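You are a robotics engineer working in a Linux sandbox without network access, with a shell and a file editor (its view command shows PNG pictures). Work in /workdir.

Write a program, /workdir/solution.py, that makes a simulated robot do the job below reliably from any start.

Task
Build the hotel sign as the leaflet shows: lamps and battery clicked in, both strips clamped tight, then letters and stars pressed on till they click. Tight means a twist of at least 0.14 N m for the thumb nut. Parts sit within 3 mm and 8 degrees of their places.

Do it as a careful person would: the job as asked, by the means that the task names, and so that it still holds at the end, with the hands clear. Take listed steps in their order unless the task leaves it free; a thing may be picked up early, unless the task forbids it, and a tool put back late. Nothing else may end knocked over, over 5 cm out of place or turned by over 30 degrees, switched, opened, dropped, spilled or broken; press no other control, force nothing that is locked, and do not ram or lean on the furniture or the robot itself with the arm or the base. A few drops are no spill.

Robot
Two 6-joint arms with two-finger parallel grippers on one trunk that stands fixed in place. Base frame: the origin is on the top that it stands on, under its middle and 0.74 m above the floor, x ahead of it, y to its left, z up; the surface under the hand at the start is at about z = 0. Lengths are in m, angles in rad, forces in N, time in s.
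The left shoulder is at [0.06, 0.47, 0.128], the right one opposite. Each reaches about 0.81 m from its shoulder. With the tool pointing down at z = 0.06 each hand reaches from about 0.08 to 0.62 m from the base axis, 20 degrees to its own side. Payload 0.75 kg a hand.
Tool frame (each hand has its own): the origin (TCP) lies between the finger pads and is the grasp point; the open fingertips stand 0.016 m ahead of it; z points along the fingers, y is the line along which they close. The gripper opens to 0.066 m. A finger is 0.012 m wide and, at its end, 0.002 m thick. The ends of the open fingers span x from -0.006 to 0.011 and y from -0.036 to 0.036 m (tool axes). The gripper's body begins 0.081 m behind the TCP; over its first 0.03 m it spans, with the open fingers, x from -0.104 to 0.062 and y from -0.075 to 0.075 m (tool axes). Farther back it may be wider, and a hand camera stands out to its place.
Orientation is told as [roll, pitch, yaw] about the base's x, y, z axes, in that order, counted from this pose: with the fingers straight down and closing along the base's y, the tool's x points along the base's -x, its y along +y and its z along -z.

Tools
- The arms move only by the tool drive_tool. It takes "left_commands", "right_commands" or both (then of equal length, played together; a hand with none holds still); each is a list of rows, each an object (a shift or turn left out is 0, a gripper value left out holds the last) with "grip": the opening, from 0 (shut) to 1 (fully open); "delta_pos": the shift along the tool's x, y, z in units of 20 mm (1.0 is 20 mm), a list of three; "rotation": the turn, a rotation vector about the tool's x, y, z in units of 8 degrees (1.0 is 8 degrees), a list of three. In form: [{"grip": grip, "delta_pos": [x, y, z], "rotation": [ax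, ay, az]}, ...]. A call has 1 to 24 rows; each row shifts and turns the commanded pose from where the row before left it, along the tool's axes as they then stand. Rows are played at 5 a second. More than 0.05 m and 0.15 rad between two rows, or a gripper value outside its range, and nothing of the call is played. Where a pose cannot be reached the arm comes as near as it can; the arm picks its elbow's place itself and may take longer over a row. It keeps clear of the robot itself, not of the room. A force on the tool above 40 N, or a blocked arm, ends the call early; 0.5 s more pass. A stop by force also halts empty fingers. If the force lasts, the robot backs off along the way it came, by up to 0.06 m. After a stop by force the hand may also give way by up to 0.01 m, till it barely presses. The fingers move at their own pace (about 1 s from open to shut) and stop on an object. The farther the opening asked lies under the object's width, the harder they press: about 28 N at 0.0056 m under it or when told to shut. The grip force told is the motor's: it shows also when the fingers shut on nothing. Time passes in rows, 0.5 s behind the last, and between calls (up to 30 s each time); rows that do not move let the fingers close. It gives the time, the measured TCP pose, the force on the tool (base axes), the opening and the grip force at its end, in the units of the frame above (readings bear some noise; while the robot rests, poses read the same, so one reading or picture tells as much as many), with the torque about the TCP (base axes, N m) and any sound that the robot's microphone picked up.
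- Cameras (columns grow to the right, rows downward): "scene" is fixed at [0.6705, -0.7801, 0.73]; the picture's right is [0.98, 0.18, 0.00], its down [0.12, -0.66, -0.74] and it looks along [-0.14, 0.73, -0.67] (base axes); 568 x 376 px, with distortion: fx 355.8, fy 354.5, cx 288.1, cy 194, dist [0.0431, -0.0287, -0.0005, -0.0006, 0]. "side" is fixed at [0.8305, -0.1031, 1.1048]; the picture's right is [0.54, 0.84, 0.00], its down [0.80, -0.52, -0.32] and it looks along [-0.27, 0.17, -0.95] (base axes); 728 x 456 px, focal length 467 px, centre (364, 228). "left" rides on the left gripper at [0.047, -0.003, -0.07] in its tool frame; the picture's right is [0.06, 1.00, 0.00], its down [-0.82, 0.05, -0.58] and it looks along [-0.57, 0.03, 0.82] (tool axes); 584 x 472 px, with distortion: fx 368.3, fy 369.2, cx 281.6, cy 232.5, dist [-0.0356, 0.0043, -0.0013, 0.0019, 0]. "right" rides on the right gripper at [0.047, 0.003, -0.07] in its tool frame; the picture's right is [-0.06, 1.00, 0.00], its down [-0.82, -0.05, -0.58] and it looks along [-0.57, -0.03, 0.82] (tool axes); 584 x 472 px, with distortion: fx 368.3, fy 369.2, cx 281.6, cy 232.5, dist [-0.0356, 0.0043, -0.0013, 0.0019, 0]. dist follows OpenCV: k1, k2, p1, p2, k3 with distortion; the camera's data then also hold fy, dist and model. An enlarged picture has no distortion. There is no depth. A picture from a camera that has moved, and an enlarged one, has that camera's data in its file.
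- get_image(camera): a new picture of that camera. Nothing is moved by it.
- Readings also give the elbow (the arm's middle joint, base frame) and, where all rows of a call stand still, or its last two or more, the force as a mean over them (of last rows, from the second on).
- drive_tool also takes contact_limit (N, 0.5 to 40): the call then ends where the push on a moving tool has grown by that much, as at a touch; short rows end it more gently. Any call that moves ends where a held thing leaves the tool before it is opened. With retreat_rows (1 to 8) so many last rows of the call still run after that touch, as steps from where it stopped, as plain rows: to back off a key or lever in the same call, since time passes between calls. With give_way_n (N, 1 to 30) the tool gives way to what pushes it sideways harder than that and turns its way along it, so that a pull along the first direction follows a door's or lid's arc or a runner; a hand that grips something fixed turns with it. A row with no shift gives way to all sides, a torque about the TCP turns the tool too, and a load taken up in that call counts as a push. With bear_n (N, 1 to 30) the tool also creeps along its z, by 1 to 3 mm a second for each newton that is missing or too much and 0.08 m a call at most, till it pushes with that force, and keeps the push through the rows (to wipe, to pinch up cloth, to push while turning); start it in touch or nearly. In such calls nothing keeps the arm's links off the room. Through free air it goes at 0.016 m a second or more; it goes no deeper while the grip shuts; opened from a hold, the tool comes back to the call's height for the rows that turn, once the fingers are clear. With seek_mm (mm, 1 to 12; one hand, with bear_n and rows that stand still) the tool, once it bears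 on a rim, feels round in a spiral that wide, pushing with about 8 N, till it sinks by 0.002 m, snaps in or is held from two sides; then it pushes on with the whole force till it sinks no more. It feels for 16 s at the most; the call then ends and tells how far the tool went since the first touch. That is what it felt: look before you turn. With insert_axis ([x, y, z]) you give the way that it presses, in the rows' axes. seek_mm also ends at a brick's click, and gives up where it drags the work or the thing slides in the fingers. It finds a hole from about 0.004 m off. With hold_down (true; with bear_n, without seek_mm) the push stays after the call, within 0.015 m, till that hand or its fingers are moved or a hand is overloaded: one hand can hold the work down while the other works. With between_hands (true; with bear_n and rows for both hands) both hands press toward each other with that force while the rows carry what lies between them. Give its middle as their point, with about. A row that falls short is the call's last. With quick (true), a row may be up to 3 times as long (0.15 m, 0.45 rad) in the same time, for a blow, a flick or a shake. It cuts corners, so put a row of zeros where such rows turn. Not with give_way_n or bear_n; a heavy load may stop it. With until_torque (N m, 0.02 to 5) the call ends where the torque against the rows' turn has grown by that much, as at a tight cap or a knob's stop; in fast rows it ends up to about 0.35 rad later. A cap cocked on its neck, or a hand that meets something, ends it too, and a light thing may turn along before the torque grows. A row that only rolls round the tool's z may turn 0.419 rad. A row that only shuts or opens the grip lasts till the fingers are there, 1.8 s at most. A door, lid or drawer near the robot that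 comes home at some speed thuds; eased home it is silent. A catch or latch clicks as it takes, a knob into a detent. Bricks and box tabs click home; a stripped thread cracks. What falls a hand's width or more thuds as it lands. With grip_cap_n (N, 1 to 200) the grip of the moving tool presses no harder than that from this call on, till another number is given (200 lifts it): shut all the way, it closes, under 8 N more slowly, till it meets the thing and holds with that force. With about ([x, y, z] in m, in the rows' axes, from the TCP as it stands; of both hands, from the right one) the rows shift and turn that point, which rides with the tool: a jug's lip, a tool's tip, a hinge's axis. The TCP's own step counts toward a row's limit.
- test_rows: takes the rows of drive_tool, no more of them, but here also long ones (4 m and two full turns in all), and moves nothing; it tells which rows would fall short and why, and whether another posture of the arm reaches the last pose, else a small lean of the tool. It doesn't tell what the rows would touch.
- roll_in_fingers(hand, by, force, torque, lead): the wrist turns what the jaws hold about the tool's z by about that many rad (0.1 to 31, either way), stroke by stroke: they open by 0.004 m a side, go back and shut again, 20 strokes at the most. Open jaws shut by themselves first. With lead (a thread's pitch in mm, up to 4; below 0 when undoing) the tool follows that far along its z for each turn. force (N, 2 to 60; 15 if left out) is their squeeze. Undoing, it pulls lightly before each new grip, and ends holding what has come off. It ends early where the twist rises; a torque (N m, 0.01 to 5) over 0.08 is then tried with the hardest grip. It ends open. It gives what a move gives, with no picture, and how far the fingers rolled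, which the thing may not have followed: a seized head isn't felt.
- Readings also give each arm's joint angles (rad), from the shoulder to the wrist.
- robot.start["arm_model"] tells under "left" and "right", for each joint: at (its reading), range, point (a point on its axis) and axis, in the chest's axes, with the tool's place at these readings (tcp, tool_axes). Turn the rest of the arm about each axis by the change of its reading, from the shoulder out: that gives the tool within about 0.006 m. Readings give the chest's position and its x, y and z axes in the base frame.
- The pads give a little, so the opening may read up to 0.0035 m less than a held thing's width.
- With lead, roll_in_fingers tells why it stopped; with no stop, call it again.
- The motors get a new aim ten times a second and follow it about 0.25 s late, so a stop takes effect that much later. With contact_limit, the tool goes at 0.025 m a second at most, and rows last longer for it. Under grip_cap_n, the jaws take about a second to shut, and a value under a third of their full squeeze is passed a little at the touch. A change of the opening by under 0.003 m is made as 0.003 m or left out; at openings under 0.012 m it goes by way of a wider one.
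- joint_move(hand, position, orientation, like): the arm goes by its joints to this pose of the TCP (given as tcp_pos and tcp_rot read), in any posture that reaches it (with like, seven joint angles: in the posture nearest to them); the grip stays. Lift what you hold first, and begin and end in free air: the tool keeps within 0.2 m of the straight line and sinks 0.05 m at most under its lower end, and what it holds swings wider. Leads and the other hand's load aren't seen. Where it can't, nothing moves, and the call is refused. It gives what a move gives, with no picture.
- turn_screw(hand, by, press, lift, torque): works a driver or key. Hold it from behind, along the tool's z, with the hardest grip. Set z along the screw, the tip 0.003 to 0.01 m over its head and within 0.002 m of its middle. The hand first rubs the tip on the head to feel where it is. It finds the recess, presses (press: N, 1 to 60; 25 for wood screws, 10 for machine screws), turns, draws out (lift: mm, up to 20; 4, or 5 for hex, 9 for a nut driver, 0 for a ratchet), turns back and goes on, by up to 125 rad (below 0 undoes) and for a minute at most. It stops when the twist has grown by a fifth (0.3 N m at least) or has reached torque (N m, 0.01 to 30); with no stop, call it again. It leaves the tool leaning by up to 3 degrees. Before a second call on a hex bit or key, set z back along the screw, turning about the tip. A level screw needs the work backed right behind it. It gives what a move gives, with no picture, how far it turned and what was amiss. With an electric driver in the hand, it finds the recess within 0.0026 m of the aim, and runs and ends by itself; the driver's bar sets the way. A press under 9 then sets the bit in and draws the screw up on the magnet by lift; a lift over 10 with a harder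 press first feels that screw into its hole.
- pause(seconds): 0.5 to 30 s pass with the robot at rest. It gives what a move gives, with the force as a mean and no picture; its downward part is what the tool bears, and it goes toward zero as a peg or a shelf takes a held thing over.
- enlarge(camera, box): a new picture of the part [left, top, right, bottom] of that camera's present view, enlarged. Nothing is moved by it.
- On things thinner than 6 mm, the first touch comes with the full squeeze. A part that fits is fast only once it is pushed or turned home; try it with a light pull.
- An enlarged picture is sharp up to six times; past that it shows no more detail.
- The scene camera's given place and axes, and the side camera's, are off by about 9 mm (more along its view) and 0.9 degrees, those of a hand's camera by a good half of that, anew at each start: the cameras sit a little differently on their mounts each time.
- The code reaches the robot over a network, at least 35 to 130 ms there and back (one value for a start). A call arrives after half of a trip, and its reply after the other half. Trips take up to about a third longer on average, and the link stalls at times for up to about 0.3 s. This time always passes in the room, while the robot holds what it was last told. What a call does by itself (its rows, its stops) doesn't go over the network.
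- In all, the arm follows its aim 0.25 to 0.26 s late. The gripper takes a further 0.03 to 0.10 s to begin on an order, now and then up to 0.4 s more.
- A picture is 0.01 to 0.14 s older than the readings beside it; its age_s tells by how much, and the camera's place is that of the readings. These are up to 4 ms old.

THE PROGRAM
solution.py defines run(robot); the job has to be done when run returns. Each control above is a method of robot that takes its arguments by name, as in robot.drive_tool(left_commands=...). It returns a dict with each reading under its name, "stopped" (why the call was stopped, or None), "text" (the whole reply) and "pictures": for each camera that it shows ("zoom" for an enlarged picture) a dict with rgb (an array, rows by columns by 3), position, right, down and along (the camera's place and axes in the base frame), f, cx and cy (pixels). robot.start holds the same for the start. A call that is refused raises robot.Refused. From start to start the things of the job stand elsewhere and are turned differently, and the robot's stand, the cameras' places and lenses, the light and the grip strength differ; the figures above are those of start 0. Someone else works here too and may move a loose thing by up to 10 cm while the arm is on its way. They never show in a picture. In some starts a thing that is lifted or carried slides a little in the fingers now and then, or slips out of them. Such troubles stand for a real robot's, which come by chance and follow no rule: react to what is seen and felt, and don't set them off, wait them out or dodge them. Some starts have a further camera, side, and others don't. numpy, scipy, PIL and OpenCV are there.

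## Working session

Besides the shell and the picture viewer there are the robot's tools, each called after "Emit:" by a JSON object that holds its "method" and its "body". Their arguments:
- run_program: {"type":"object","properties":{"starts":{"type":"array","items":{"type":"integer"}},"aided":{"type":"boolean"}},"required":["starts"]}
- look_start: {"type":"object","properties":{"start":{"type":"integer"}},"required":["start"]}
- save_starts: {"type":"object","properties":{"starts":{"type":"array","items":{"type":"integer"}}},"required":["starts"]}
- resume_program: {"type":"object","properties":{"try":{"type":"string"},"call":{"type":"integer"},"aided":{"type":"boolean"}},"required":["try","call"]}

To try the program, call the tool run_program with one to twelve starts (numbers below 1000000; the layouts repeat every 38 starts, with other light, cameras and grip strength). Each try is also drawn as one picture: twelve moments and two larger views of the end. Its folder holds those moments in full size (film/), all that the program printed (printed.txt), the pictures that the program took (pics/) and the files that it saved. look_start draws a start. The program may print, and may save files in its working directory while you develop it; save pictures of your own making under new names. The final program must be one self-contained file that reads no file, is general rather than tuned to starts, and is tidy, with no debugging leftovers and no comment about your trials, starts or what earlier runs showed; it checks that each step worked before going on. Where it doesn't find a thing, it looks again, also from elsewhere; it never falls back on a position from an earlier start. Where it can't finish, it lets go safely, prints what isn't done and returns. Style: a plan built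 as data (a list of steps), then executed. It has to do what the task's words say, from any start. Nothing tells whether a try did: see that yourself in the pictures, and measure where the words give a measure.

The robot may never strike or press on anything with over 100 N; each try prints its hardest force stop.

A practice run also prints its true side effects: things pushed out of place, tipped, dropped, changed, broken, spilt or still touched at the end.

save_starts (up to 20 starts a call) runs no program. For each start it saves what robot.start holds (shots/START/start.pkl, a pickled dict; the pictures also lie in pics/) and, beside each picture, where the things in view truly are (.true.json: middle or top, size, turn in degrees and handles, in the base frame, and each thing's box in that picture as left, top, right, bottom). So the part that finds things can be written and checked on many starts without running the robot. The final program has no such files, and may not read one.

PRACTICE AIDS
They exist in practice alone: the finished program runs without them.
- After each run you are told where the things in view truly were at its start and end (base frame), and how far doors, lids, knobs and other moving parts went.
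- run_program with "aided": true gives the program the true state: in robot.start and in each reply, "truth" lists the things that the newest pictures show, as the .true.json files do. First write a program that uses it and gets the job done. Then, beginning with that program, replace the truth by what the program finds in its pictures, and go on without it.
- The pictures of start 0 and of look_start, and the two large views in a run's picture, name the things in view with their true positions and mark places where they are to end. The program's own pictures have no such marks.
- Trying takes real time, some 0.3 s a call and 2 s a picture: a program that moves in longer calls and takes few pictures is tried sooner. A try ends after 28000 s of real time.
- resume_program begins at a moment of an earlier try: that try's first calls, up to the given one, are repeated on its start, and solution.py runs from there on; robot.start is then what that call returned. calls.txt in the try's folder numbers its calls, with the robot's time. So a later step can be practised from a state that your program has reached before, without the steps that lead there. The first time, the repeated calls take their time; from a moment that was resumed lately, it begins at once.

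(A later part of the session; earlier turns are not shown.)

Emit:
{"method": "run_program", "body": {"starts": [5,3,37,1,8,22]}}

```text
start 5: the program ran to its end; ended at 1134 s after 1010 calls; force stops 0; side effects: none; picture: runs/025_start5/film.png
truly, at the start (base frame, m): light box case middle [0.527, 0.02, 0.024], turned 21.0 degrees; letter strip middle [0.53, -0.343, 0.022], turned 180.0 degrees; star strip middle [0.53, -0.425, 0.022], turned -180.0 degrees; clamp bar middle [0.46, -0.279, 0.02], turned 90.0 degrees; clamp bar middle [0.46, -0.227, 0.02], turned 90.0 degrees; lamp module middle [0.378, 0.213, 0.012], turned -24.0 degrees; lamp module middle [0.342, 0.416, 0.007], turned 164.0 degrees; lamp module middle [0.431, 0.362, 0.013], turned -44.0 degrees; lamp module middle [0.464, 0.426, 0.011], turned 31.0 degrees; battery pack middle [0.574, -0.273, 0.014], turned 147.0 degrees; thumb nut middle [0.65, -0.28, 0.013], turned 90.0 degrees; thumb nut middle [0.65, -0.228, 0.013], turned 90.0 degrees; h-shaped letter middle [0.58, 0.308, 0.013], turned 106.0 degrees; o-shaped letter middle [0.672, 0.19, 0.013], turned -74.0 degrees; t-shaped letter middle [0.666, 0.376, 0.013], turned -146.0 degrees; e-shaped letter middle [0.483, 0.279, 0.013], turned 51.0 degrees
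truly, at the end (base frame, m): light box case middle [0.448, 0.006, 0.024], turned -99.0 degrees; letter strip middle [0.413, 0.011, 0.028], turned -99.0 degrees; star strip middle [0.482, 0.0, 0.028], turned -99.0 degrees; clamp bar middle [0.468, 0.136, 0.031], turned 81.0 degrees; clamp bar middle [0.428, -0.123, 0.031], turned -99.0 degrees; lamp module middle [0.425, 0.087, 0.013], turned 81.0 degrees; lamp module middle [0.487, 0.031, 0.013], turned -99.0 degrees; lamp module middle [0.413, 0.012, 0.013], turned -99.0 degrees; lamp module middle [0.401, -0.063, 0.013], turned -99.0 degrees; battery pack middle [0.472, -0.06, 0.014], turned -99.0 degrees; thumb nut middle [0.468, 0.136, 0.042], turned 175.0 degrees; thumb nut middle [0.427, -0.123, 0.042], turned -20.0 degrees; h-shaped letter middle [0.428, 0.102, 0.034], turned -99.0 degrees; o-shaped letter middle [0.42, 0.057, 0.034], turned -98.0 degrees; t-shaped letter middle [0.413, 0.011, 0.034], turned -99.0 degrees; e-shaped letter middle [0.406, -0.034, 0.034], turned -99.0 degrees
DONE

start 3: the program ran to its end; ended at 678 s after 638 calls; force stops 0; side effects: none; picture: runs/025_start3/film.png
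truly, at the start (base frame, m): light box case middle [0.424, -0.127, 0.024], turned -106.0 degrees; letter strip middle [0.48, -0.443, 0.022], turned 180.0 degrees; star strip middle [0.48, -0.525, 0.022], turned 180.0 degrees; clamp bar middle [0.41, -0.379, 0.02], turned 90.0 degrees; clamp bar middle [0.41, -0.327, 0.02], turned 90.0 degrees; lamp module middle [0.448, 0.153, 0.013], turned -6.0 degrees; lamp module middle [0.324, 0.314, 0.01], turned -88.0 degrees; lamp module middle [0.429, 0.33, 0.01], turned -172.0 degrees; lamp module middle [0.352, 0.264, 0.013], turned -165.0 degrees; battery pack middle [0.535, -0.355, 0.014], turned 90.0 degrees; thumb nut middle [0.582, -0.386, 0.013], turned 121.0 degrees; thumb nut middle [0.6, -0.328, 0.013], turned 90.0 degrees; h-shaped letter middle [0.517, 0.195, 0.013], turned 90.0 degrees; o-shaped letter middle [0.588, 0.136, 0.013], turned -97.0 degrees; t-shaped letter middle [0.586, 0.302, 0.013], turned 69.0 degrees; e-shaped letter middle [0.348, 0.139, 0.013], turned 125.0 degrees
truly, at the end (base frame, m): light box case middle [0.409, -0.144, 0.024], turned -70.0 degrees; letter strip middle [0.377, -0.157, 0.028], turned -70.0 degrees; star strip middle [0.442, -0.132, 0.028], turned -70.0 degrees; clamp bar middle [0.365, -0.02, 0.039], turned -70.0 degrees; clamp bar middle [0.365, -0.021, 0.031], turned 110.0 degrees; lamp module middle [0.432, -0.104, 0.013], turned -70.0 degrees; lamp module middle [0.35, -0.085, 0.013], turned 110.0 degrees; lamp module middle [0.402, -0.228, 0.013], turned 110.0 degrees; lamp module middle [0.376, -0.156, 0.013], turned -69.0 degrees; battery pack middle [0.463, -0.191, 0.014], turned -70.0 degrees; thumb nut middle [0.582, -0.386, 0.013], turned 121.0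 degrees; thumb nut middle [0.6, -0.328, 0.013], turned 90.0 degrees; h-shaped letter middle [0.517, 0.195, 0.013], turned 90.0 degrees; o-shaped letter middle [0.588, 0.136, 0.013], turned -97.0 degrees; t-shaped letter middle [0.586, 0.302, 0.013], turned 69.0 degrees; e-shaped letter middle [0.348, 0.139, 0.013], turned 125.0 degrees
lay on the star strip: the star strip isn't where it was
lay on a clamp bar: the bar hasn't come down on its seat
lay on a clamp bar: no way is seen to bring the bar to its place
lay on a clamp bar: the bar hasn't come down on its seat
lay on a clamp bar: the bar hasn't come down on its seat
lay on a clamp bar: the bar hasn't come down on its seat
lay on a clamp bar: the bar hasn't come down on its seat
lay on a clamp bar: the bar hasn't come down on its seat
lay on a clamp bar: the bar hasn't come down on its seat
FAILED at 10 lay on a clamp bar

start 37: the program ran to its end; ended at 1161 s after 1048 calls; force stops 0; side effects: none; picture: runs/025_start37/film.png
truly, at the start (base frame, m): light box case middle [0.471, 0.017, 0.024], turned 102.0 degrees; letter strip middle [0.53, -0.293, 0.022], turned 180.0 degrees; star strip middle [0.53, -0.375, 0.022], turned 180.0 degrees; clamp bar middle [0.393, -0.227, 0.016], turned -104.0 degrees; clamp bar middle [0.46, -0.177, 0.02], turned 90.0 degrees; lamp module middle [0.386, 0.241, 0.013], turned -53.0 degrees; lamp module middle [0.341, 0.373, 0.007], turned 104.0 degrees; lamp module middle [0.465, 0.369, 0.013], turned 4.0 degrees; lamp module middle [0.502, 0.46, 0.013], turned 78.0 degrees; battery pack middle [0.585, -0.205, 0.014], turned 90.0 degrees; thumb nut middle [0.65, -0.23, 0.013], turned 90.0 degrees; thumb nut middle [0.65, -0.178, 0.013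], turned 90.0 degrees; h-shaped letter middle [0.567, 0.345, 0.013], turned 90.0 degrees; o-shaped letter middle [0.646, 0.232, 0.013], turned -127.0 degrees; t-shaped letter middle [0.642, 0.425, 0.013], turned 90.0 degrees; e-shaped letter middle [0.553, 0.227, 0.013], turned 90.0 degrees
truly, at the end (base frame, m): light box case middle [0.412, 0.06, 0.024], turned 89.0 degrees; letter strip middle [0.447, 0.059, 0.028], turned 89.0 degrees; star strip middle [0.378, 0.06, 0.028], turned 89.0 degrees; clamp bar middle [0.415, 0.191, 0.031], turned 89.0 degrees; clamp bar middle [0.41, -0.071, 0.031], turned 89.0 degrees; lamp module middle [0.445, -0.017, 0.013], turned 89.0 degrees; lamp module middle [0.376, 0.03, 0.013], turned 89.0 degrees; lamp module middle [0.447, 0.059, 0.013], turned 89.0 degrees; lamp module middle [0.448, 0.135, 0.013], turned 89.0 degrees; battery pack middle [0.378, 0.122, 0.014], turned 89.0 degrees; thumb nut middle [0.41, -0.071, 0.042], turned 78.0 degrees; thumb nut middle [0.414, 0.191, 0.042], turned 98.0 degrees; h-shaped letter middle [0.445, -0.033, 0.034], turned 89.0 degrees; o-shaped letter middle [0.446, 0.013, 0.034], turned -91.0 degrees; t-shaped letter middle [0.447, 0.059, 0.034], turned 89.0 degrees; e-shaped letter middle [0.448, 0.105, 0.034], turned 89.0 degrees
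lay on a clamp bar: the bar hasn't come down on its seat
lay on a clamp bar: no way is seen to bring the bar to its place
tighten that nut: the case can't be made out
press on the T: the T isn't where it was
DONE

start 1: the program ran to its end; ended at 703 s after 646 calls; force stops 0; side effects: none; picture: runs/025_start1/film.png
truly, at the start (base frame, m): light box case middle [0.543, -0.051, 0.024], turned 26.0 degrees; letter strip middle [0.543, -0.338, 0.022], turned -179.0 degrees; star strip middle [0.544, -0.42, 0.022], turned -179.0 degrees; clamp bar middle [0.472, -0.275, 0.02], turned 91.0 degrees; clamp bar middle [0.472, -0.223, 0.02], turned 91.0 degrees; lamp module middle [0.395, 0.164, 0.011], turned -146.0 degrees; lamp module middle [0.456, 0.3, 0.013], turned -113.0 degrees; lamp module middle [0.414, 0.395, 0.013], turned -152.0 degrees; lamp module middle [0.351, 0.42, 0.007], turned -120.0 degrees; battery pack middle [0.618, -0.23, 0.014], turned 63.0 degrees; thumb nut middle [0.556, -0.224, 0.013], turned -98.0 degrees; thumb nut middle [0.679, -0.23, 0.013], turned 123.0 degrees; h-shaped letter middle [0.544, 0.359, 0.013], turned 91.0 degrees; o-shaped letter middle [0.652, 0.249, 0.013], turned 106.0 degrees; t-shaped letter middle [0.657, 0.332, 0.013], turned -4.0 degrees; e-shaped letter middle [0.633, 0.16, 0.011], turned 76.0 degrees
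truly, at the end (base frame, m): light box case middle [0.405, -0.033, 0.024], turned -81.0 degrees; letter strip middle [0.37, -0.039, 0.028], turned -81.0 degrees; star strip middle [0.439, -0.028, 0.028], turned -81.0 degrees; clamp bar middle [0.385, 0.096, 0.031], turned -81.0 degrees; clamp bar middle [0.424, -0.162, 0.031], turned -81.0 degrees; lamp module middle [0.382, -0.113, 0.013], turned -81.0 degrees; lamp module middle [0.37, -0.038, 0.013], turned 99.0 degrees; lamp module middle [0.358, 0.037, 0.013], turned 99.0 degrees; lamp module middle [0.435, 0.002, 0.013], turned -81.0 degrees; battery pack middle [0.448, -0.089, 0.014], turned -81.0 degrees; thumb nut middle [0.385, 0.097, 0.042], turned 159.0 degrees; thumb nut middle [0.679, -0.23, 0.013], turned 123.0 degrees; h-shaped letter middle [0.544, 0.359, 0.013], turned 91.0 degrees; o-shaped letter middle [0.652, 0.249, 0.013], turned 106.0 degrees; t-shaped letter middle [0.657, 0.332, 0.013], turned -4.0 degrees; e-shaped letter middle [0.633, 0.16, 0.011], turned 76.0 degrees
click in the battery: the battery has slid in the fingers
tighten that nut: the case can't be made out
tighten that nut: the case can't be made out
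tighten that nut: the case can't be made out
tighten that nut: the case can't be made out
tighten that nut: the case can't be made out
tighten that nut: the case can't be made out
tighten that nut: the case can't be made out
tighten that nut: the case can't be made out
FAILED at 13 tighten that nut

start 8: the program ran to its end; ended at 479 s after 351 calls; force stops 0; side effects: none; picture: runs/025_start8/film.png
truly, at the start (base frame, m): light box case middle [0.533, -0.023, 0.024], turned -106.0 degrees; letter strip middle [0.53, -0.343, 0.022], turned 180.0 degrees; star strip middle [0.53, -0.425, 0.022], turned 180.0 degrees; clamp bar middle [0.46, -0.279, 0.02], turned 90.0 degrees; clamp bar middle [0.46, -0.227, 0.02], turned 90.0 degrees; lamp module middle [0.489, 0.155, 0.009], turned 0.0 degrees; lamp module middle [0.365, 0.42, 0.01], turned -148.0 degrees; lamp module middle [0.451, 0.381, 0.013], turned 119.0 degrees; lamp module middle [0.389, 0.364, 0.013], turned 132.0 degrees; battery pack middle [0.562, -0.252, 0.014], turned 120.0 degrees; thumb nut middle [0.65, -0.28, 0.013], turned 90.0 degrees; thumb nut middle [0.613, -0.29, 0.013], turned 11.0 degrees; h-shaped letter middle [0.63, 0.293, 0.013], turned -35.0 degrees; o-shaped letter middle [0.598, 0.167, 0.013], turned -173.0 degrees; t-shaped letter middle [0.624, 0.354, 0.013], turned -76.0 degrees; e-shaped letter middle [0.52, 0.248, 0.013], turned -171.0 degrees
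truly, at the end (base frame, m): light box case middle [0.454, -0.012, 0.024], turned -96.0 degrees; letter strip middle [0.53, -0.343, 0.022], turned 180.0 degrees; star strip middle [0.53, -0.425, 0.022], turned 180.0 degrees; clamp bar middle [0.46, -0.279, 0.02], turned 90.0 degrees; clamp bar middle [0.46, -0.227, 0.02], turned 90.0 degrees; lamp module middle [0.451, -0.021, 0.029], turned 25.0 degrees; lamp module middle [0.412, -0.084, 0.013], turned -96.0 degrees; lamp module middle [0.419, -0.009, 0.013], turned 84.0 degrees; lamp module middle [0.427, 0.067, 0.013], turned -96.0 degrees; battery pack middle [0.562, -0.252, 0.014], turned 120.0 degrees; thumb nut middle [0.65, -0.28, 0.013], turned 90.0 degrees; thumb nut middle [0.613, -0.29, 0.013], turned 11.0 degrees; h-shaped letter middle [0.63, 0.293, 0.013], turned -35.0 degrees; o-shaped letter middle [0.598, 0.167, 0.013], turned -173.0 degrees; t-shaped letter middle [0.624, 0.354, 0.013], turned -76.0 degrees; e-shaped letter middle [0.52, 0.248, 0.013], turned -171.0 degrees
click in a lamp: the lamp has slid in the fingers
click in a lamp: the lamp has slid in the fingers
click in a lamp: the lamp has slid in the fingers
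click in a lamp: the lamp has slid in the fingers
click in a lamp: the lamp isn't where it was
click in a lamp: the lamp isn't where it was
click in a lamp: the lamp isn't where it was
click in a lamp: the lamp isn't where it was
FAILED at 5 click in a lamp

start 22: the program ran to its end; ended at 1160 s after 1031 calls; force stops 0; side effects: none; picture: runs/025_start22/film.png
truly, at the start (base frame, m): light box case middle [0.524, -0.137, 0.024], turned 163.0 degrees; letter strip middle [0.53, -0.443, 0.022], turned 180.0 degrees; star strip middle [0.53, -0.525, 0.022], turned 180.0 degrees; clamp bar middle [0.46, -0.379, 0.02], turned 90.0 degrees; clamp bar middle [0.46, -0.327, 0.02], turned 90.0 degrees; lamp module middle [0.43, 0.073, 0.013], turned 16.0 degrees; lamp module middle [0.462, 0.308, 0.013], turned 142.0 degrees; lamp module middle [0.4, 0.311, 0.013], turned -45.0 degrees; lamp module middle [0.44, 0.251, 0.013], turned -50.0 degrees; battery pack middle [0.56, -0.367, 0.014], turned -104.0 degrees; thumb nut middle [0.626, -0.388, 0.013], turned -67.0 degrees; thumb nut middle [0.645, -0.336, 0.013], turned 50.0 degrees; h-shaped letter middle [0.567, 0.195, 0.013], turned 90.0 degrees; o-shaped letter middle [0.687, 0.106, 0.012], turned -46.0 degrees; t-shaped letter middle [0.653, 0.301, 0.013], turned -56.0 degrees; e-shaped letter middle [0.574, 0.076, 0.013], turned -61.0 degrees
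truly, at the end (base frame, m): light box case middle [0.46, -0.166, 0.024], turned 136.0 degrees; letter strip middle [0.483, -0.141, 0.028], turned 136.0 degrees; star strip middle [0.435, -0.191, 0.028], turned 136.0 degrees; clamp bar middle [0.555, -0.256, 0.031], turned -44.0 degrees; clamp bar middle [0.365, -0.076, 0.031], turned 137.0 degrees; lamp module middle [0.457, -0.212, 0.013], turned 136.0 degrees; lamp module middle [0.429, -0.088, 0.013], turned 136.0 degrees; lamp module middle [0.484, -0.14, 0.013], turned -44.0 degrees; lamp module middle [0.539, -0.193, 0.013], turned -44.0 degrees; battery pack middle [0.39, -0.149, 0.014], turned 136.0 degrees; thumb nut middle [0.554, -0.256, 0.042], turned -107.0 degrees; thumb nut middle [0.365, -0.076, 0.042], turned 113.0 degrees; h-shaped letter middle [0.55, -0.204, 0.034], turned -44.0 degrees; o-shaped letter middle [0.516, -0.172, 0.034], turned 136.0 degrees; t-shaped letter middle [0.483, -0.141, 0.034], turned 136.0 degrees; e-shaped letter middle [0.45, -0.109, 0.034], turned 136.0 degrees
click in a lamp: the lamp has slipped out of the fingers
DONE
```

```bash
cd /workdir && ls runs/025_start3 | head -20; for s in 5 37 22; do echo == $s; grep -E "STEP|!!!" runs/025_start$s/log.txt | cut -c1-150; done
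```

```text
calls.txt
film
film.png
log.txt
pics
printed.txt
solution.py
step01.pkl
step02.pkl
step03.pkl
step04.pkl
step05.pkl
step06.pkl
step07.pkl
step08.pkl
step09.pkl
step10.pkl
v001_case.jpg
v001_case.pkl
v002_case.jpg
== 5
STEP 0 look round call 0 t 0.0 cpu 1 MB 114
STEP 1 set the case within reach call 38 t 49.2 cpu 27 MB 211
STEP 2 click in a lamp call 137 t 163.1 cpu 45 MB 238
STEP 3 click in a lamp call 167 t 193.9 cpu 47 MB 238
STEP 4 click in a lamp call 196 t 221.0 cpu 50 MB 238
STEP 5 click in a lamp call 237 t 266.0 cpu 54 MB 238
STEP 6 set the case within reach call 265 t 294.8 cpu 56 MB 238
STEP 7 click in the battery call 265 t 294.8 cpu 57 MB 238
!!! REFUSED joint_move it found no way there; nothing moved
STEP 8 lay on the letter strip call 292 t 329.8 cpu 60 MB 238
!!! REFUSED joint_move it found no way there; nothing moved
STEP 9 lay on the star strip call 326 t 367.4 cpu 64 MB 238
STEP 10 lay on a clamp bar call 356 t 393.4 cpu 69 MB 238
STEP 11 lay on a clamp bar call 404 t 440.1 cpu 74 MB 238
STEP 12 put on a thumb nut call 468 t 491.4 cpu 83 MB 238
!!! REFUSED joint_move it found no way there; nothing moved
STEP 13 tighten that nut call 540 t 557.6 cpu 93 MB 238
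STEP 14 put on a thumb nut call 587 t 640.4 cpu 100 MB 238
!!! REFUSED joint_move it found no way there; nothing moved
STEP 15 tighten that nut call 614 t 673.4 cpu 103 MB 238
STEP 16 set the case within reach call 662 t 757.1 cpu 109 MB 238
STEP 17 press on the H call 679 t 777.2 cpu 113 MB 255
STEP 18 press on the O call 707 t 805.4 cpu 117 MB 255
!!! REFUSED joint_move it found no way there; nothing moved
STEP 19 press on the T call 755 t 861.3 cpu 121 MB 255
STEP 20 press on the E call 804 t 913.7 cpu 126 MB 255
!!! REFUSED joint_move it found no way there; nothing moved
STEP 21 press on the L call 830 t 946.6 cpu 129 MB 255
!!! REFUSED joint_move it found no way there; nothing moved
STEP 22 press on the star call 873 t 999.4 cpu 133 MB 255
STEP 23 press on the star call 902 t 1028.0 cpu 137 MB 255
STEP 24 press on the star call 949 t 1073.0 cpu 143 MB 255
!!! REFUSED joint_move it found no way there; nothing moved
STEP 25 take the hands away call 1000 t 1130.1 cpu 149 MB 255
== 37
STEP 0 look round call 0 t 0.0 cpu 1 MB 114
STEP 1 set the case within reach call 48 t 60.7 cpu 27 MB 202
STEP 2 click in a lamp call 67 t 84.7 cpu 31 MB 230
STEP 3 click in a lamp call 124 t 137.6 cpu 36 MB 230
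STEP 4 click in a lamp call 151 t 165.9 cpu 38 MB 230
STEP 5 click in a lamp call 175 t 191.4 cpu 39 MB 230
STEP 6 set the case within reach call 201 t 219.2 cpu 41 MB 230
STEP 7 click in the battery call 218 t 237.3 cpu 45 MB 240
!!! REFUSED joint_move it found no way there; nothing moved
STEP 8 lay on the letter strip call 263 t 297.1 cpu 49 MB 240
STEP 9 lay on the star strip call 285 t 318.3 cpu 52 MB 240
STEP 10 lay on a clamp bar call 309 t 340.0 cpu 56 MB 240
STEP 11 lay on a clamp bar call 336 t 362.6 cpu 59 MB 240
!!! TROUBLE in see_laid the bar hasn't come down on its seat v130
!!! TROUBLE in pick no way is seen to bring the bar to its place v133
STEP 12 put on a thumb nut call 444 t 466.2 cpu 74 MB 249
!!! REFUSED joint_move it found no way there; nothing moved
STEP 13 tighten that nut call 477 t 505.9 cpu 78 MB 249
STEP 14 put on a thumb nut call 548 t 612.3 cpu 90 MB 249
STEP 15 tighten that nut call 589 t 654.5 cpu 95 MB 249
!!! TROUBLE in see_nut the case can't be made out v222
STEP 16 set the case within reach call 672 t 777.9 cpu 110 MB 249
STEP 17 press on the H call 688 t 794.8 cpu 113 MB 279
!!! REFUSED joint_move it found no way there; nothing moved
STEP 18 press on the O call 733 t 852.9 cpu 119 MB 279
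STEP 19 press on the T call 784 t 908.8 cpu 124 MB 279
!!! TROUBLE in see_thing the T isn't where it was v258
STEP 20 press on the E call 840 t 963.8 cpu 130 MB 279
STEP 21 press on the L call 874 t 996.2 cpu 135 MB 279
STEP 22 press on the star call 908 t 1028.8 cpu 139 MB 279
STEP 23 press on the star call 937 t 1057.6 cpu 143 MB 279
STEP 24 press on the star call 1001 t 1118.5 cpu 153 MB 279
STEP 25 take the hands away call 1044 t 1159.3 cpu 159 MB 279
== 22
STEP 0 look round call 0 t 0.0 cpu 1 MB 114
STEP 1 set the case within reach call 44 t 57.1 cpu 26 MB 203
STEP 2 click in a lamp call 83 t 98.4 cpu 32 MB 239
!!! TROUBLE in pick the lamp has slipped out of the fingers v026
STEP 3 click in a lamp call 148 t 168.3 cpu 37 MB 239
!!! REFUSED joint_move it found no way there; nothing moved
STEP 4 click in a lamp call 212 t 237.4 cpu 43 MB 239
!!! REFUSED joint_move it found no way there; nothing moved
STEP 5 click in a lamp call 262 t 296.3 cpu 46 MB 239
STEP 6 set the case within reach call 308 t 348.3 cpu 51 MB 239
STEP 7 click in the battery call 340 t 381.5 cpu 57 MB 244
STEP 8 lay on the letter strip call 364 t 408.8 cpu 59 MB 244
STEP 9 lay on the star strip call 408 t 442.7 cpu 66 MB 244
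STEP 10 lay on a clamp bar call 443 t 471.3 cpu 70 MB 244
STEP 11 lay on a clamp bar call 465 t 491.9 cpu 73 MB 244
STEP 12 put on a thumb nut call 487 t 511.2 cpu 75 MB 244
STEP 13 tighten that nut call 511 t 531.3 cpu 79 MB 244
STEP 14 put on a thumb nut call 559 t 615.3 cpu 86 MB 244
STEP 15 tighten that nut call 586 t 637.6 cpu 89 MB 244
STEP 16 set the case within reach call 634 t 722.6 cpu 96 MB 244
STEP 17 press on the H call 634 t 722.6 cpu 97 MB 251
STEP 18 press on the O call 681 t 773.0 cpu 102 MB 251
STEP 19 press on the T call 731 t 826.3 cpu 106 MB 251
!!! REFUSED joint_move it found no way there; nothing moved
STEP 20 press on the E call 784 t 889.8 cpu 111 MB 251
!!! REFUSED joint_move it found no way there; nothing moved
STEP 21 press on the L call 833 t 947.7 cpu 116 MB 251
!!! REFUSED joint_move it found no way there; nothing moved
STEP 22 press on the star call 882 t 1008.7 cpu 120 MB 251
STEP 23 press on the star call 929 t 1058.4 cpu 125 MB 251
STEP 24 press on the star call 972 t 1105.0 cpu 130 MB 251
STEP 25 take the hands away call 1025 t 1157.2 cpu 136 MB 251
```

View /workdir/runs/025_start22/film.png

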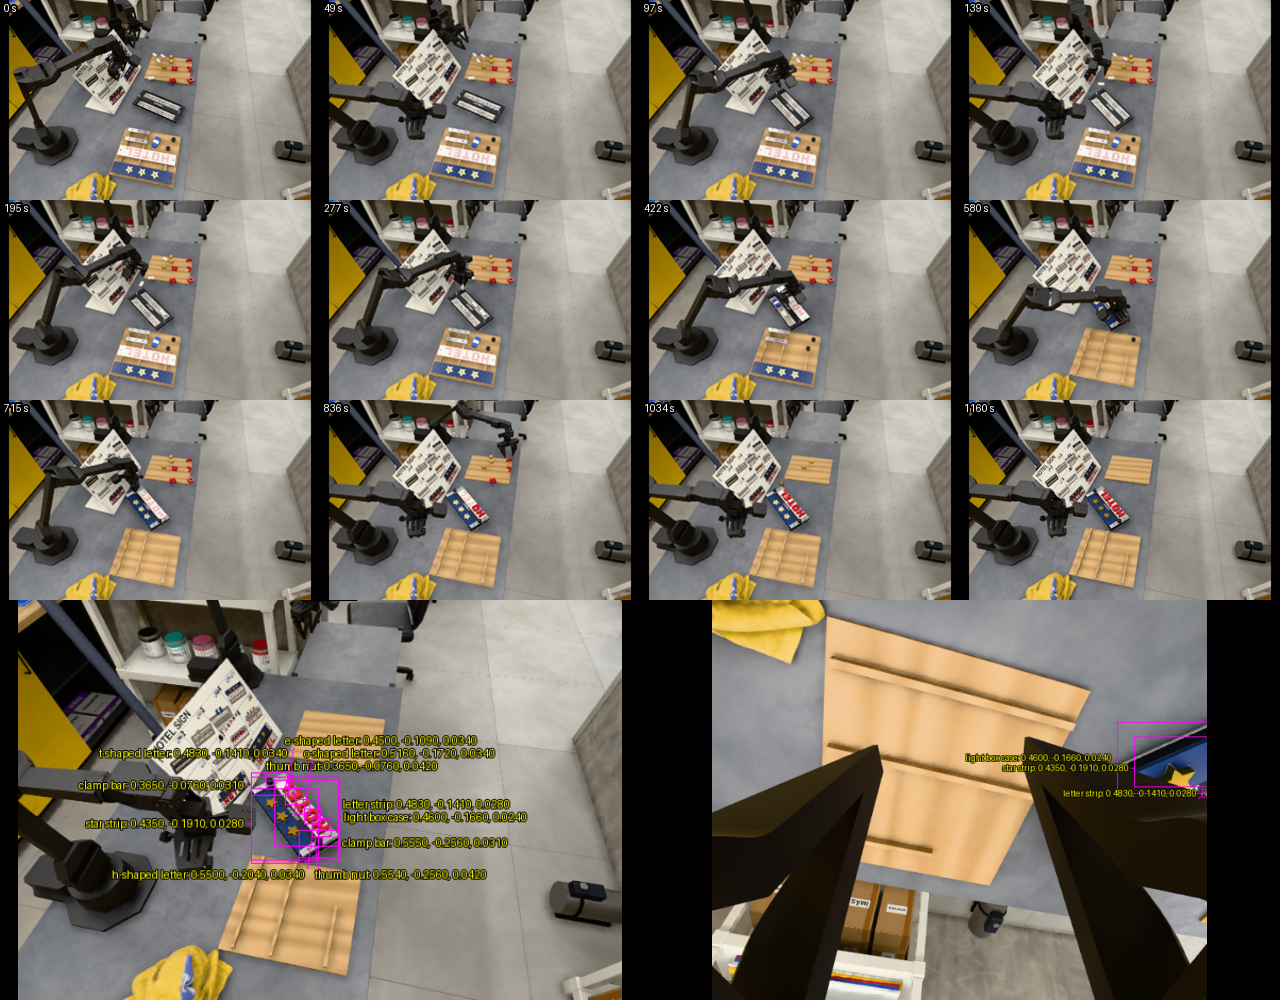

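```bash
cd /workdir && grep -v "^     " runs/025_start3/log.txt | sed -n '/STEP 9/,$p' | cut -c1-210 | head -70
```

```text
STEP 9 lay on the star strip call 251 t 296.9 cpu 51 MB 233
  route star strip [ 546 -532    7 -179    0] ('right', 'lean', 0, 'open', 65, 'tip', [0, 0, 0], 'elbow 1.18')
  thing 0.56 [ 540.6 -530.7   14.4  179.2    1.2] change [ 5.8 -1.1  7.1 -0.  -1.4 -1.6] v088
  route star strip [ 541 -531   14  179    1] ('right', 'lean', 1, 'open', 65, 'tip', [0, 0, 0], 'elbow 1.18')
  thing 0.56 [ 541.1 -531.4   14.9  179.1    0.7] change [-0.5  0.7  0.5  0.2  0.5 -0.1] v089
!!! TROUBLE in see_thing the star strip isn't where it was v090
   case 0.85 [395.  -99.4   0.  -81.8   0.2] err [ 0.7  0.3 -0.3 -3.4 -0.5  1.9] v091
  find {'star strip': 1} star strip 0.96/0.69 [ 482 -530   15  179    0]
  shots v092
  route star strip [ 482 -530   15  179    0] ('right', 'lean', 0, 'open', 65, 'tip', [0, 0, 0], 'elbow 1.50')
  thing 0.97 [ 481.2 -530.1   15.3  179.2    0.5] change [ 1.1 -0.1  0.4 -0.2 -0.6 -0.1] v093
  thing 0.94 [ 481.8 -530.1   15.   179.3    0.3] change [-0.6 -0.  -0.3  0.2  0.3  0.1] v094
  load 0.87 K [ 3.6  0.1 15. ] v095
  onward 0.0 ([430, -94, 22, -82, 0], 'SEAT', 'lean', 0, 'elbow 0.94') tip [ 0.4  0.1 -0.5] firm [0.]
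  sight 0.86 rel [ 3.1  1.  76.5 -0.5  0.3 -0.4] K [ 3.6  0.1 15.1] case 0.94 [394.9 -99.5   0.7 -81.7   0.6] v096
  sight 0.86 rel [ 1.4 -0.2 28.5  0.2 -0.3 -0.1] K [ 3.6  0.1 15.1] case 0.78 [395.5 -98.5   0.7 -81.6   0.4] v097
  sight 0.85 rel [ 0.5 -0.3 18.  -0.2 -0.2  0. ] K [ 3.6  0.1 15.1] case 0.76 [395.7 -98.7   0.5 -81.6   0.4] v098
  sight 0.85 rel [-0.7 -0.1  8.3  0.2 -0.3  0.2] K [ 3.6  0.1 15. ] case 0.72 [395.5 -98.4  -0.2 -81.8   0.1] v099
  laid rel [ 0.1  0.4 -0.5  0.5 -0.   0.3] case 0.86 [395.4 -98.4  -0.5 -82.    0.2] v100
  KEPT star strip [ 0.1 35.4 22.   0.3  0. ] v101
STEP 10 lay on a clamp bar call 284 t 329.1 cpu 56 MB 233
  route bar [ 413 -329   13   90    1] ('right', 'lean', 16, 'open', 35, 'tip', [0, 1, 1], 'elbow 1.49')
  thing 0.98 [ 414.4 -332.5   14.4   89.3    0.3] change [-3.  -1.   1.3 -1.   1.1 -0.5] v102
  thing 0.88 [ 414.4 -332.7   14.8   89.4    0.2] change [-0.2  0.   0.4  0.2  0.1  0. ] v103
  load 0.84 K [ 1.6 -0.  15.3] v104
  onward 3.8 ([416, 4, 28, -22, 0], 'REST', 'lean', 15, 'elbow 0.88') tip [0.  2.4 0.5] firm [0.]
  route bar [423   3  27 -22   0] ('left', 'lean', 15, 'open', 35, 'tip', [0, -1, 3], 'elbow 0.64')
  thing 0.96 [417.2   7.1  27.4 -21.4   0.1] change [-6.8  2.1  0.4  0.   0.1  0.8] v105
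  thing 0.98 [416.4   6.9  27.2 -21.4   0. ] change [-0.6 -0.5 -0.2 -0.  -0.   0. ] v106
  load 0.89 K [ 3.6  0.1 17.5] v107
  onward 0.2 ([377, 31, 27, 98, 0], 'SEAT', 'lean', 15, 'elbow 1.02') tip [0.1 0.1 2. ] firm [0.]
!!! REFUSED joint_move it found no way there; nothing moved
  sight 0.92 rel [-2.6 10.9 65.7  1.  -2.4 -0.5] K [ 3.5  0.1 17.9] case 0.85 [393.4 -96.   -0.  -81.8   0.6] v108
  sight 0.87 rel [ 0.7  4.  41.  -0.1 -0.5  0.2] K [ 3.5  0.1 18. ] case 0.81 [393.  -96.1  -0.1 -81.8   0.5] v109
  sight 0.85 rel [-0.4 -0.1 28.2  0.6  0.2 -0.1] K [ 3.5  0.1 17.7] case 0.83 [392.  -96.2   0.  -81.9   0.4] v110
  sight 0.86 rel [ 1.5  0.2 22.3 -0.3 -0.2  0.1] K [ 3.4  0.1 17.9] case 0.87 [392.2 -96.4   0.1 -82.    0.4] v111
  sight 0.86 rel [ 1.2  0.4 24.2 -0.3 -0.6  0.1] K [ 3.4  0.1 18. ] case 0.82 [392.2 -96.9  -0.4 -82.1   0.9] v112
  sight 0.87 rel [ 1.   0.1 23.6 -0.4 -0.4  0.1] K [ 3.4  0.1 18. ] case 0.83 [391.9 -97.    0.1 -82.1   0.8] v113
  sight 0.87 rel [ 0.1  0.  22.3 -0.5 -0.1  0.1] K [ 3.4  0.1 18. ] case 0.82 [391.7 -96.3  -0.1 -82.2   0.6] v114
  sight 0.90 rel [ 1.9  0.4 11.5 -0.7  1.   0.2] K [ 3.   0.  17.9] case 0.84 [392.5 -96.5  -0.  -82.1   0.3] v115
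!!! TROUBLE in see_laid the bar hasn't come down on its seat v116
   case 0.70 [395.4 -93.   -0.6 -81.5   0.7] err [ 1.3  0.7 -1.2 -3.8 -0.2  2.2] v117
  find {'star': 1} star 0.87/0.72 [424 -24  29  64  19]
  shots v118
  route bar [ 413 -382   13   90    2] None
!!! TROUBLE in pick no way is seen to bring the bar to its place v119
   case 0.71 [395.6 -92.8  -0.4 -81.3   0.5] err [ 1.4  0.7 -1.3 -4.  -0.1  2.2] v120
  shots v121
  DRAG [396 -93   0 -81   0] ('->', [422, -139, 0, -73, 0], 'right', [45, -36, 22], 'lean', 0, 4)
   case 0.66 [396.5 -92.2  -0.  -81.4   0.9] err [ 1.5  0.4 -0.6 -4.1 -1.2  2.3] v122
   case 0.72 [ 421.3 -138.4    0.1  -72.2    0.6] err [ 1.3  0.9 -1.3 -4.  -1.3  2.3] v123
  DRAG [ 421 -138    0  -72    0] None
  route bar [ 418 -383   19   90    1] ('right', 'lean', 7, 'open', 35, 'tip', [0, 0, 0], 'elbow 1.65')
  thing 0.98 [ 422.  -381.3   15.5   89.6    0.8] change [ 1.4 -4.4 -3.2  0.  -0.  -0.2] v124
  thing 0.92 [ 421.9 -380.5   15.1   89.7    1.3] change [ 0.8  0.1 -0.4 -0.5  0.   0.1] v125
  load 0.85 K [ 3.6 -0.  16.2] v126
  onward 0.4 ([381, -14, 27, -72, 0], 'SEAT', 'lean', 8, 'elbow 0.92') tip [0.  0.3 0.7] firm [0.]
  sight 0.85 rel [ 6.  -4.  83.5  0.8  2.2 -1. ] K [ 4.3 -0.  18.1] case 0.81 [ 421.6 -138.8   -0.3  -72.4    1. ] v127
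  sight 0.85 rel [-0.4  0.4 37.4 -0.5 -0.6 -0.1] K [ 4.3 -0.  18.3] case 0.79 [ 420.8 -139.4   -0.5  -72.1    0.2] v128
  sight 0.89 rel [-0.4 -0.7 23.9 -0.3 -0.4 -0. ] K [ 4.2 -0.  18.4] case 0.79 [ 420.5 -139.8   -0.3  -72.3    0.1] v129
  sight 0.91 rel [-0.6 -0.5 22.3 -0.  -0.2  0.2] K [ 4.1 -0.  18.4] case 0.78 [ 420.2 -139.6    0.2  -72.4    0.1] v130
  sight 0.91 rel [-0.6 -0.9 21.1  0.  -0.4  0.2] K [ 4.1 -0.  18.4] case 0.79 [ 420.7 -140.1    0.2  -72.4    0.1] v131
  sight 0.88 rel [-0.  -0.3 25.5  0.1 -0.7 -0.1] K [ 4.1 -0.  18.5] case 0.77 [ 421.  -140.1   -0.1  -72.3    0.1] v132
  sight 0.95 rel [-1.4  0.1 14.1  0.8 -0.1  0.4] K [ 3.9 -0.1 18.4] case 0.74 [ 420.5 -140.8   -0.3  -72.6    0.1] v133
!!! TROUBLE in see_laid the bar hasn't come down on its seat v134
   case 0.66 [ 419.3 -142.5    0.4  -72.1    1. ] err [ 1.2  0.6 -0.9 -3.7 -0.6  2. ] v135
  find {'bar': 1, 'star': 1} star 0.84/1.19 [431 -72  28   0  13]
  shots v136
  find {'bar': 1} 
  shots v137
```

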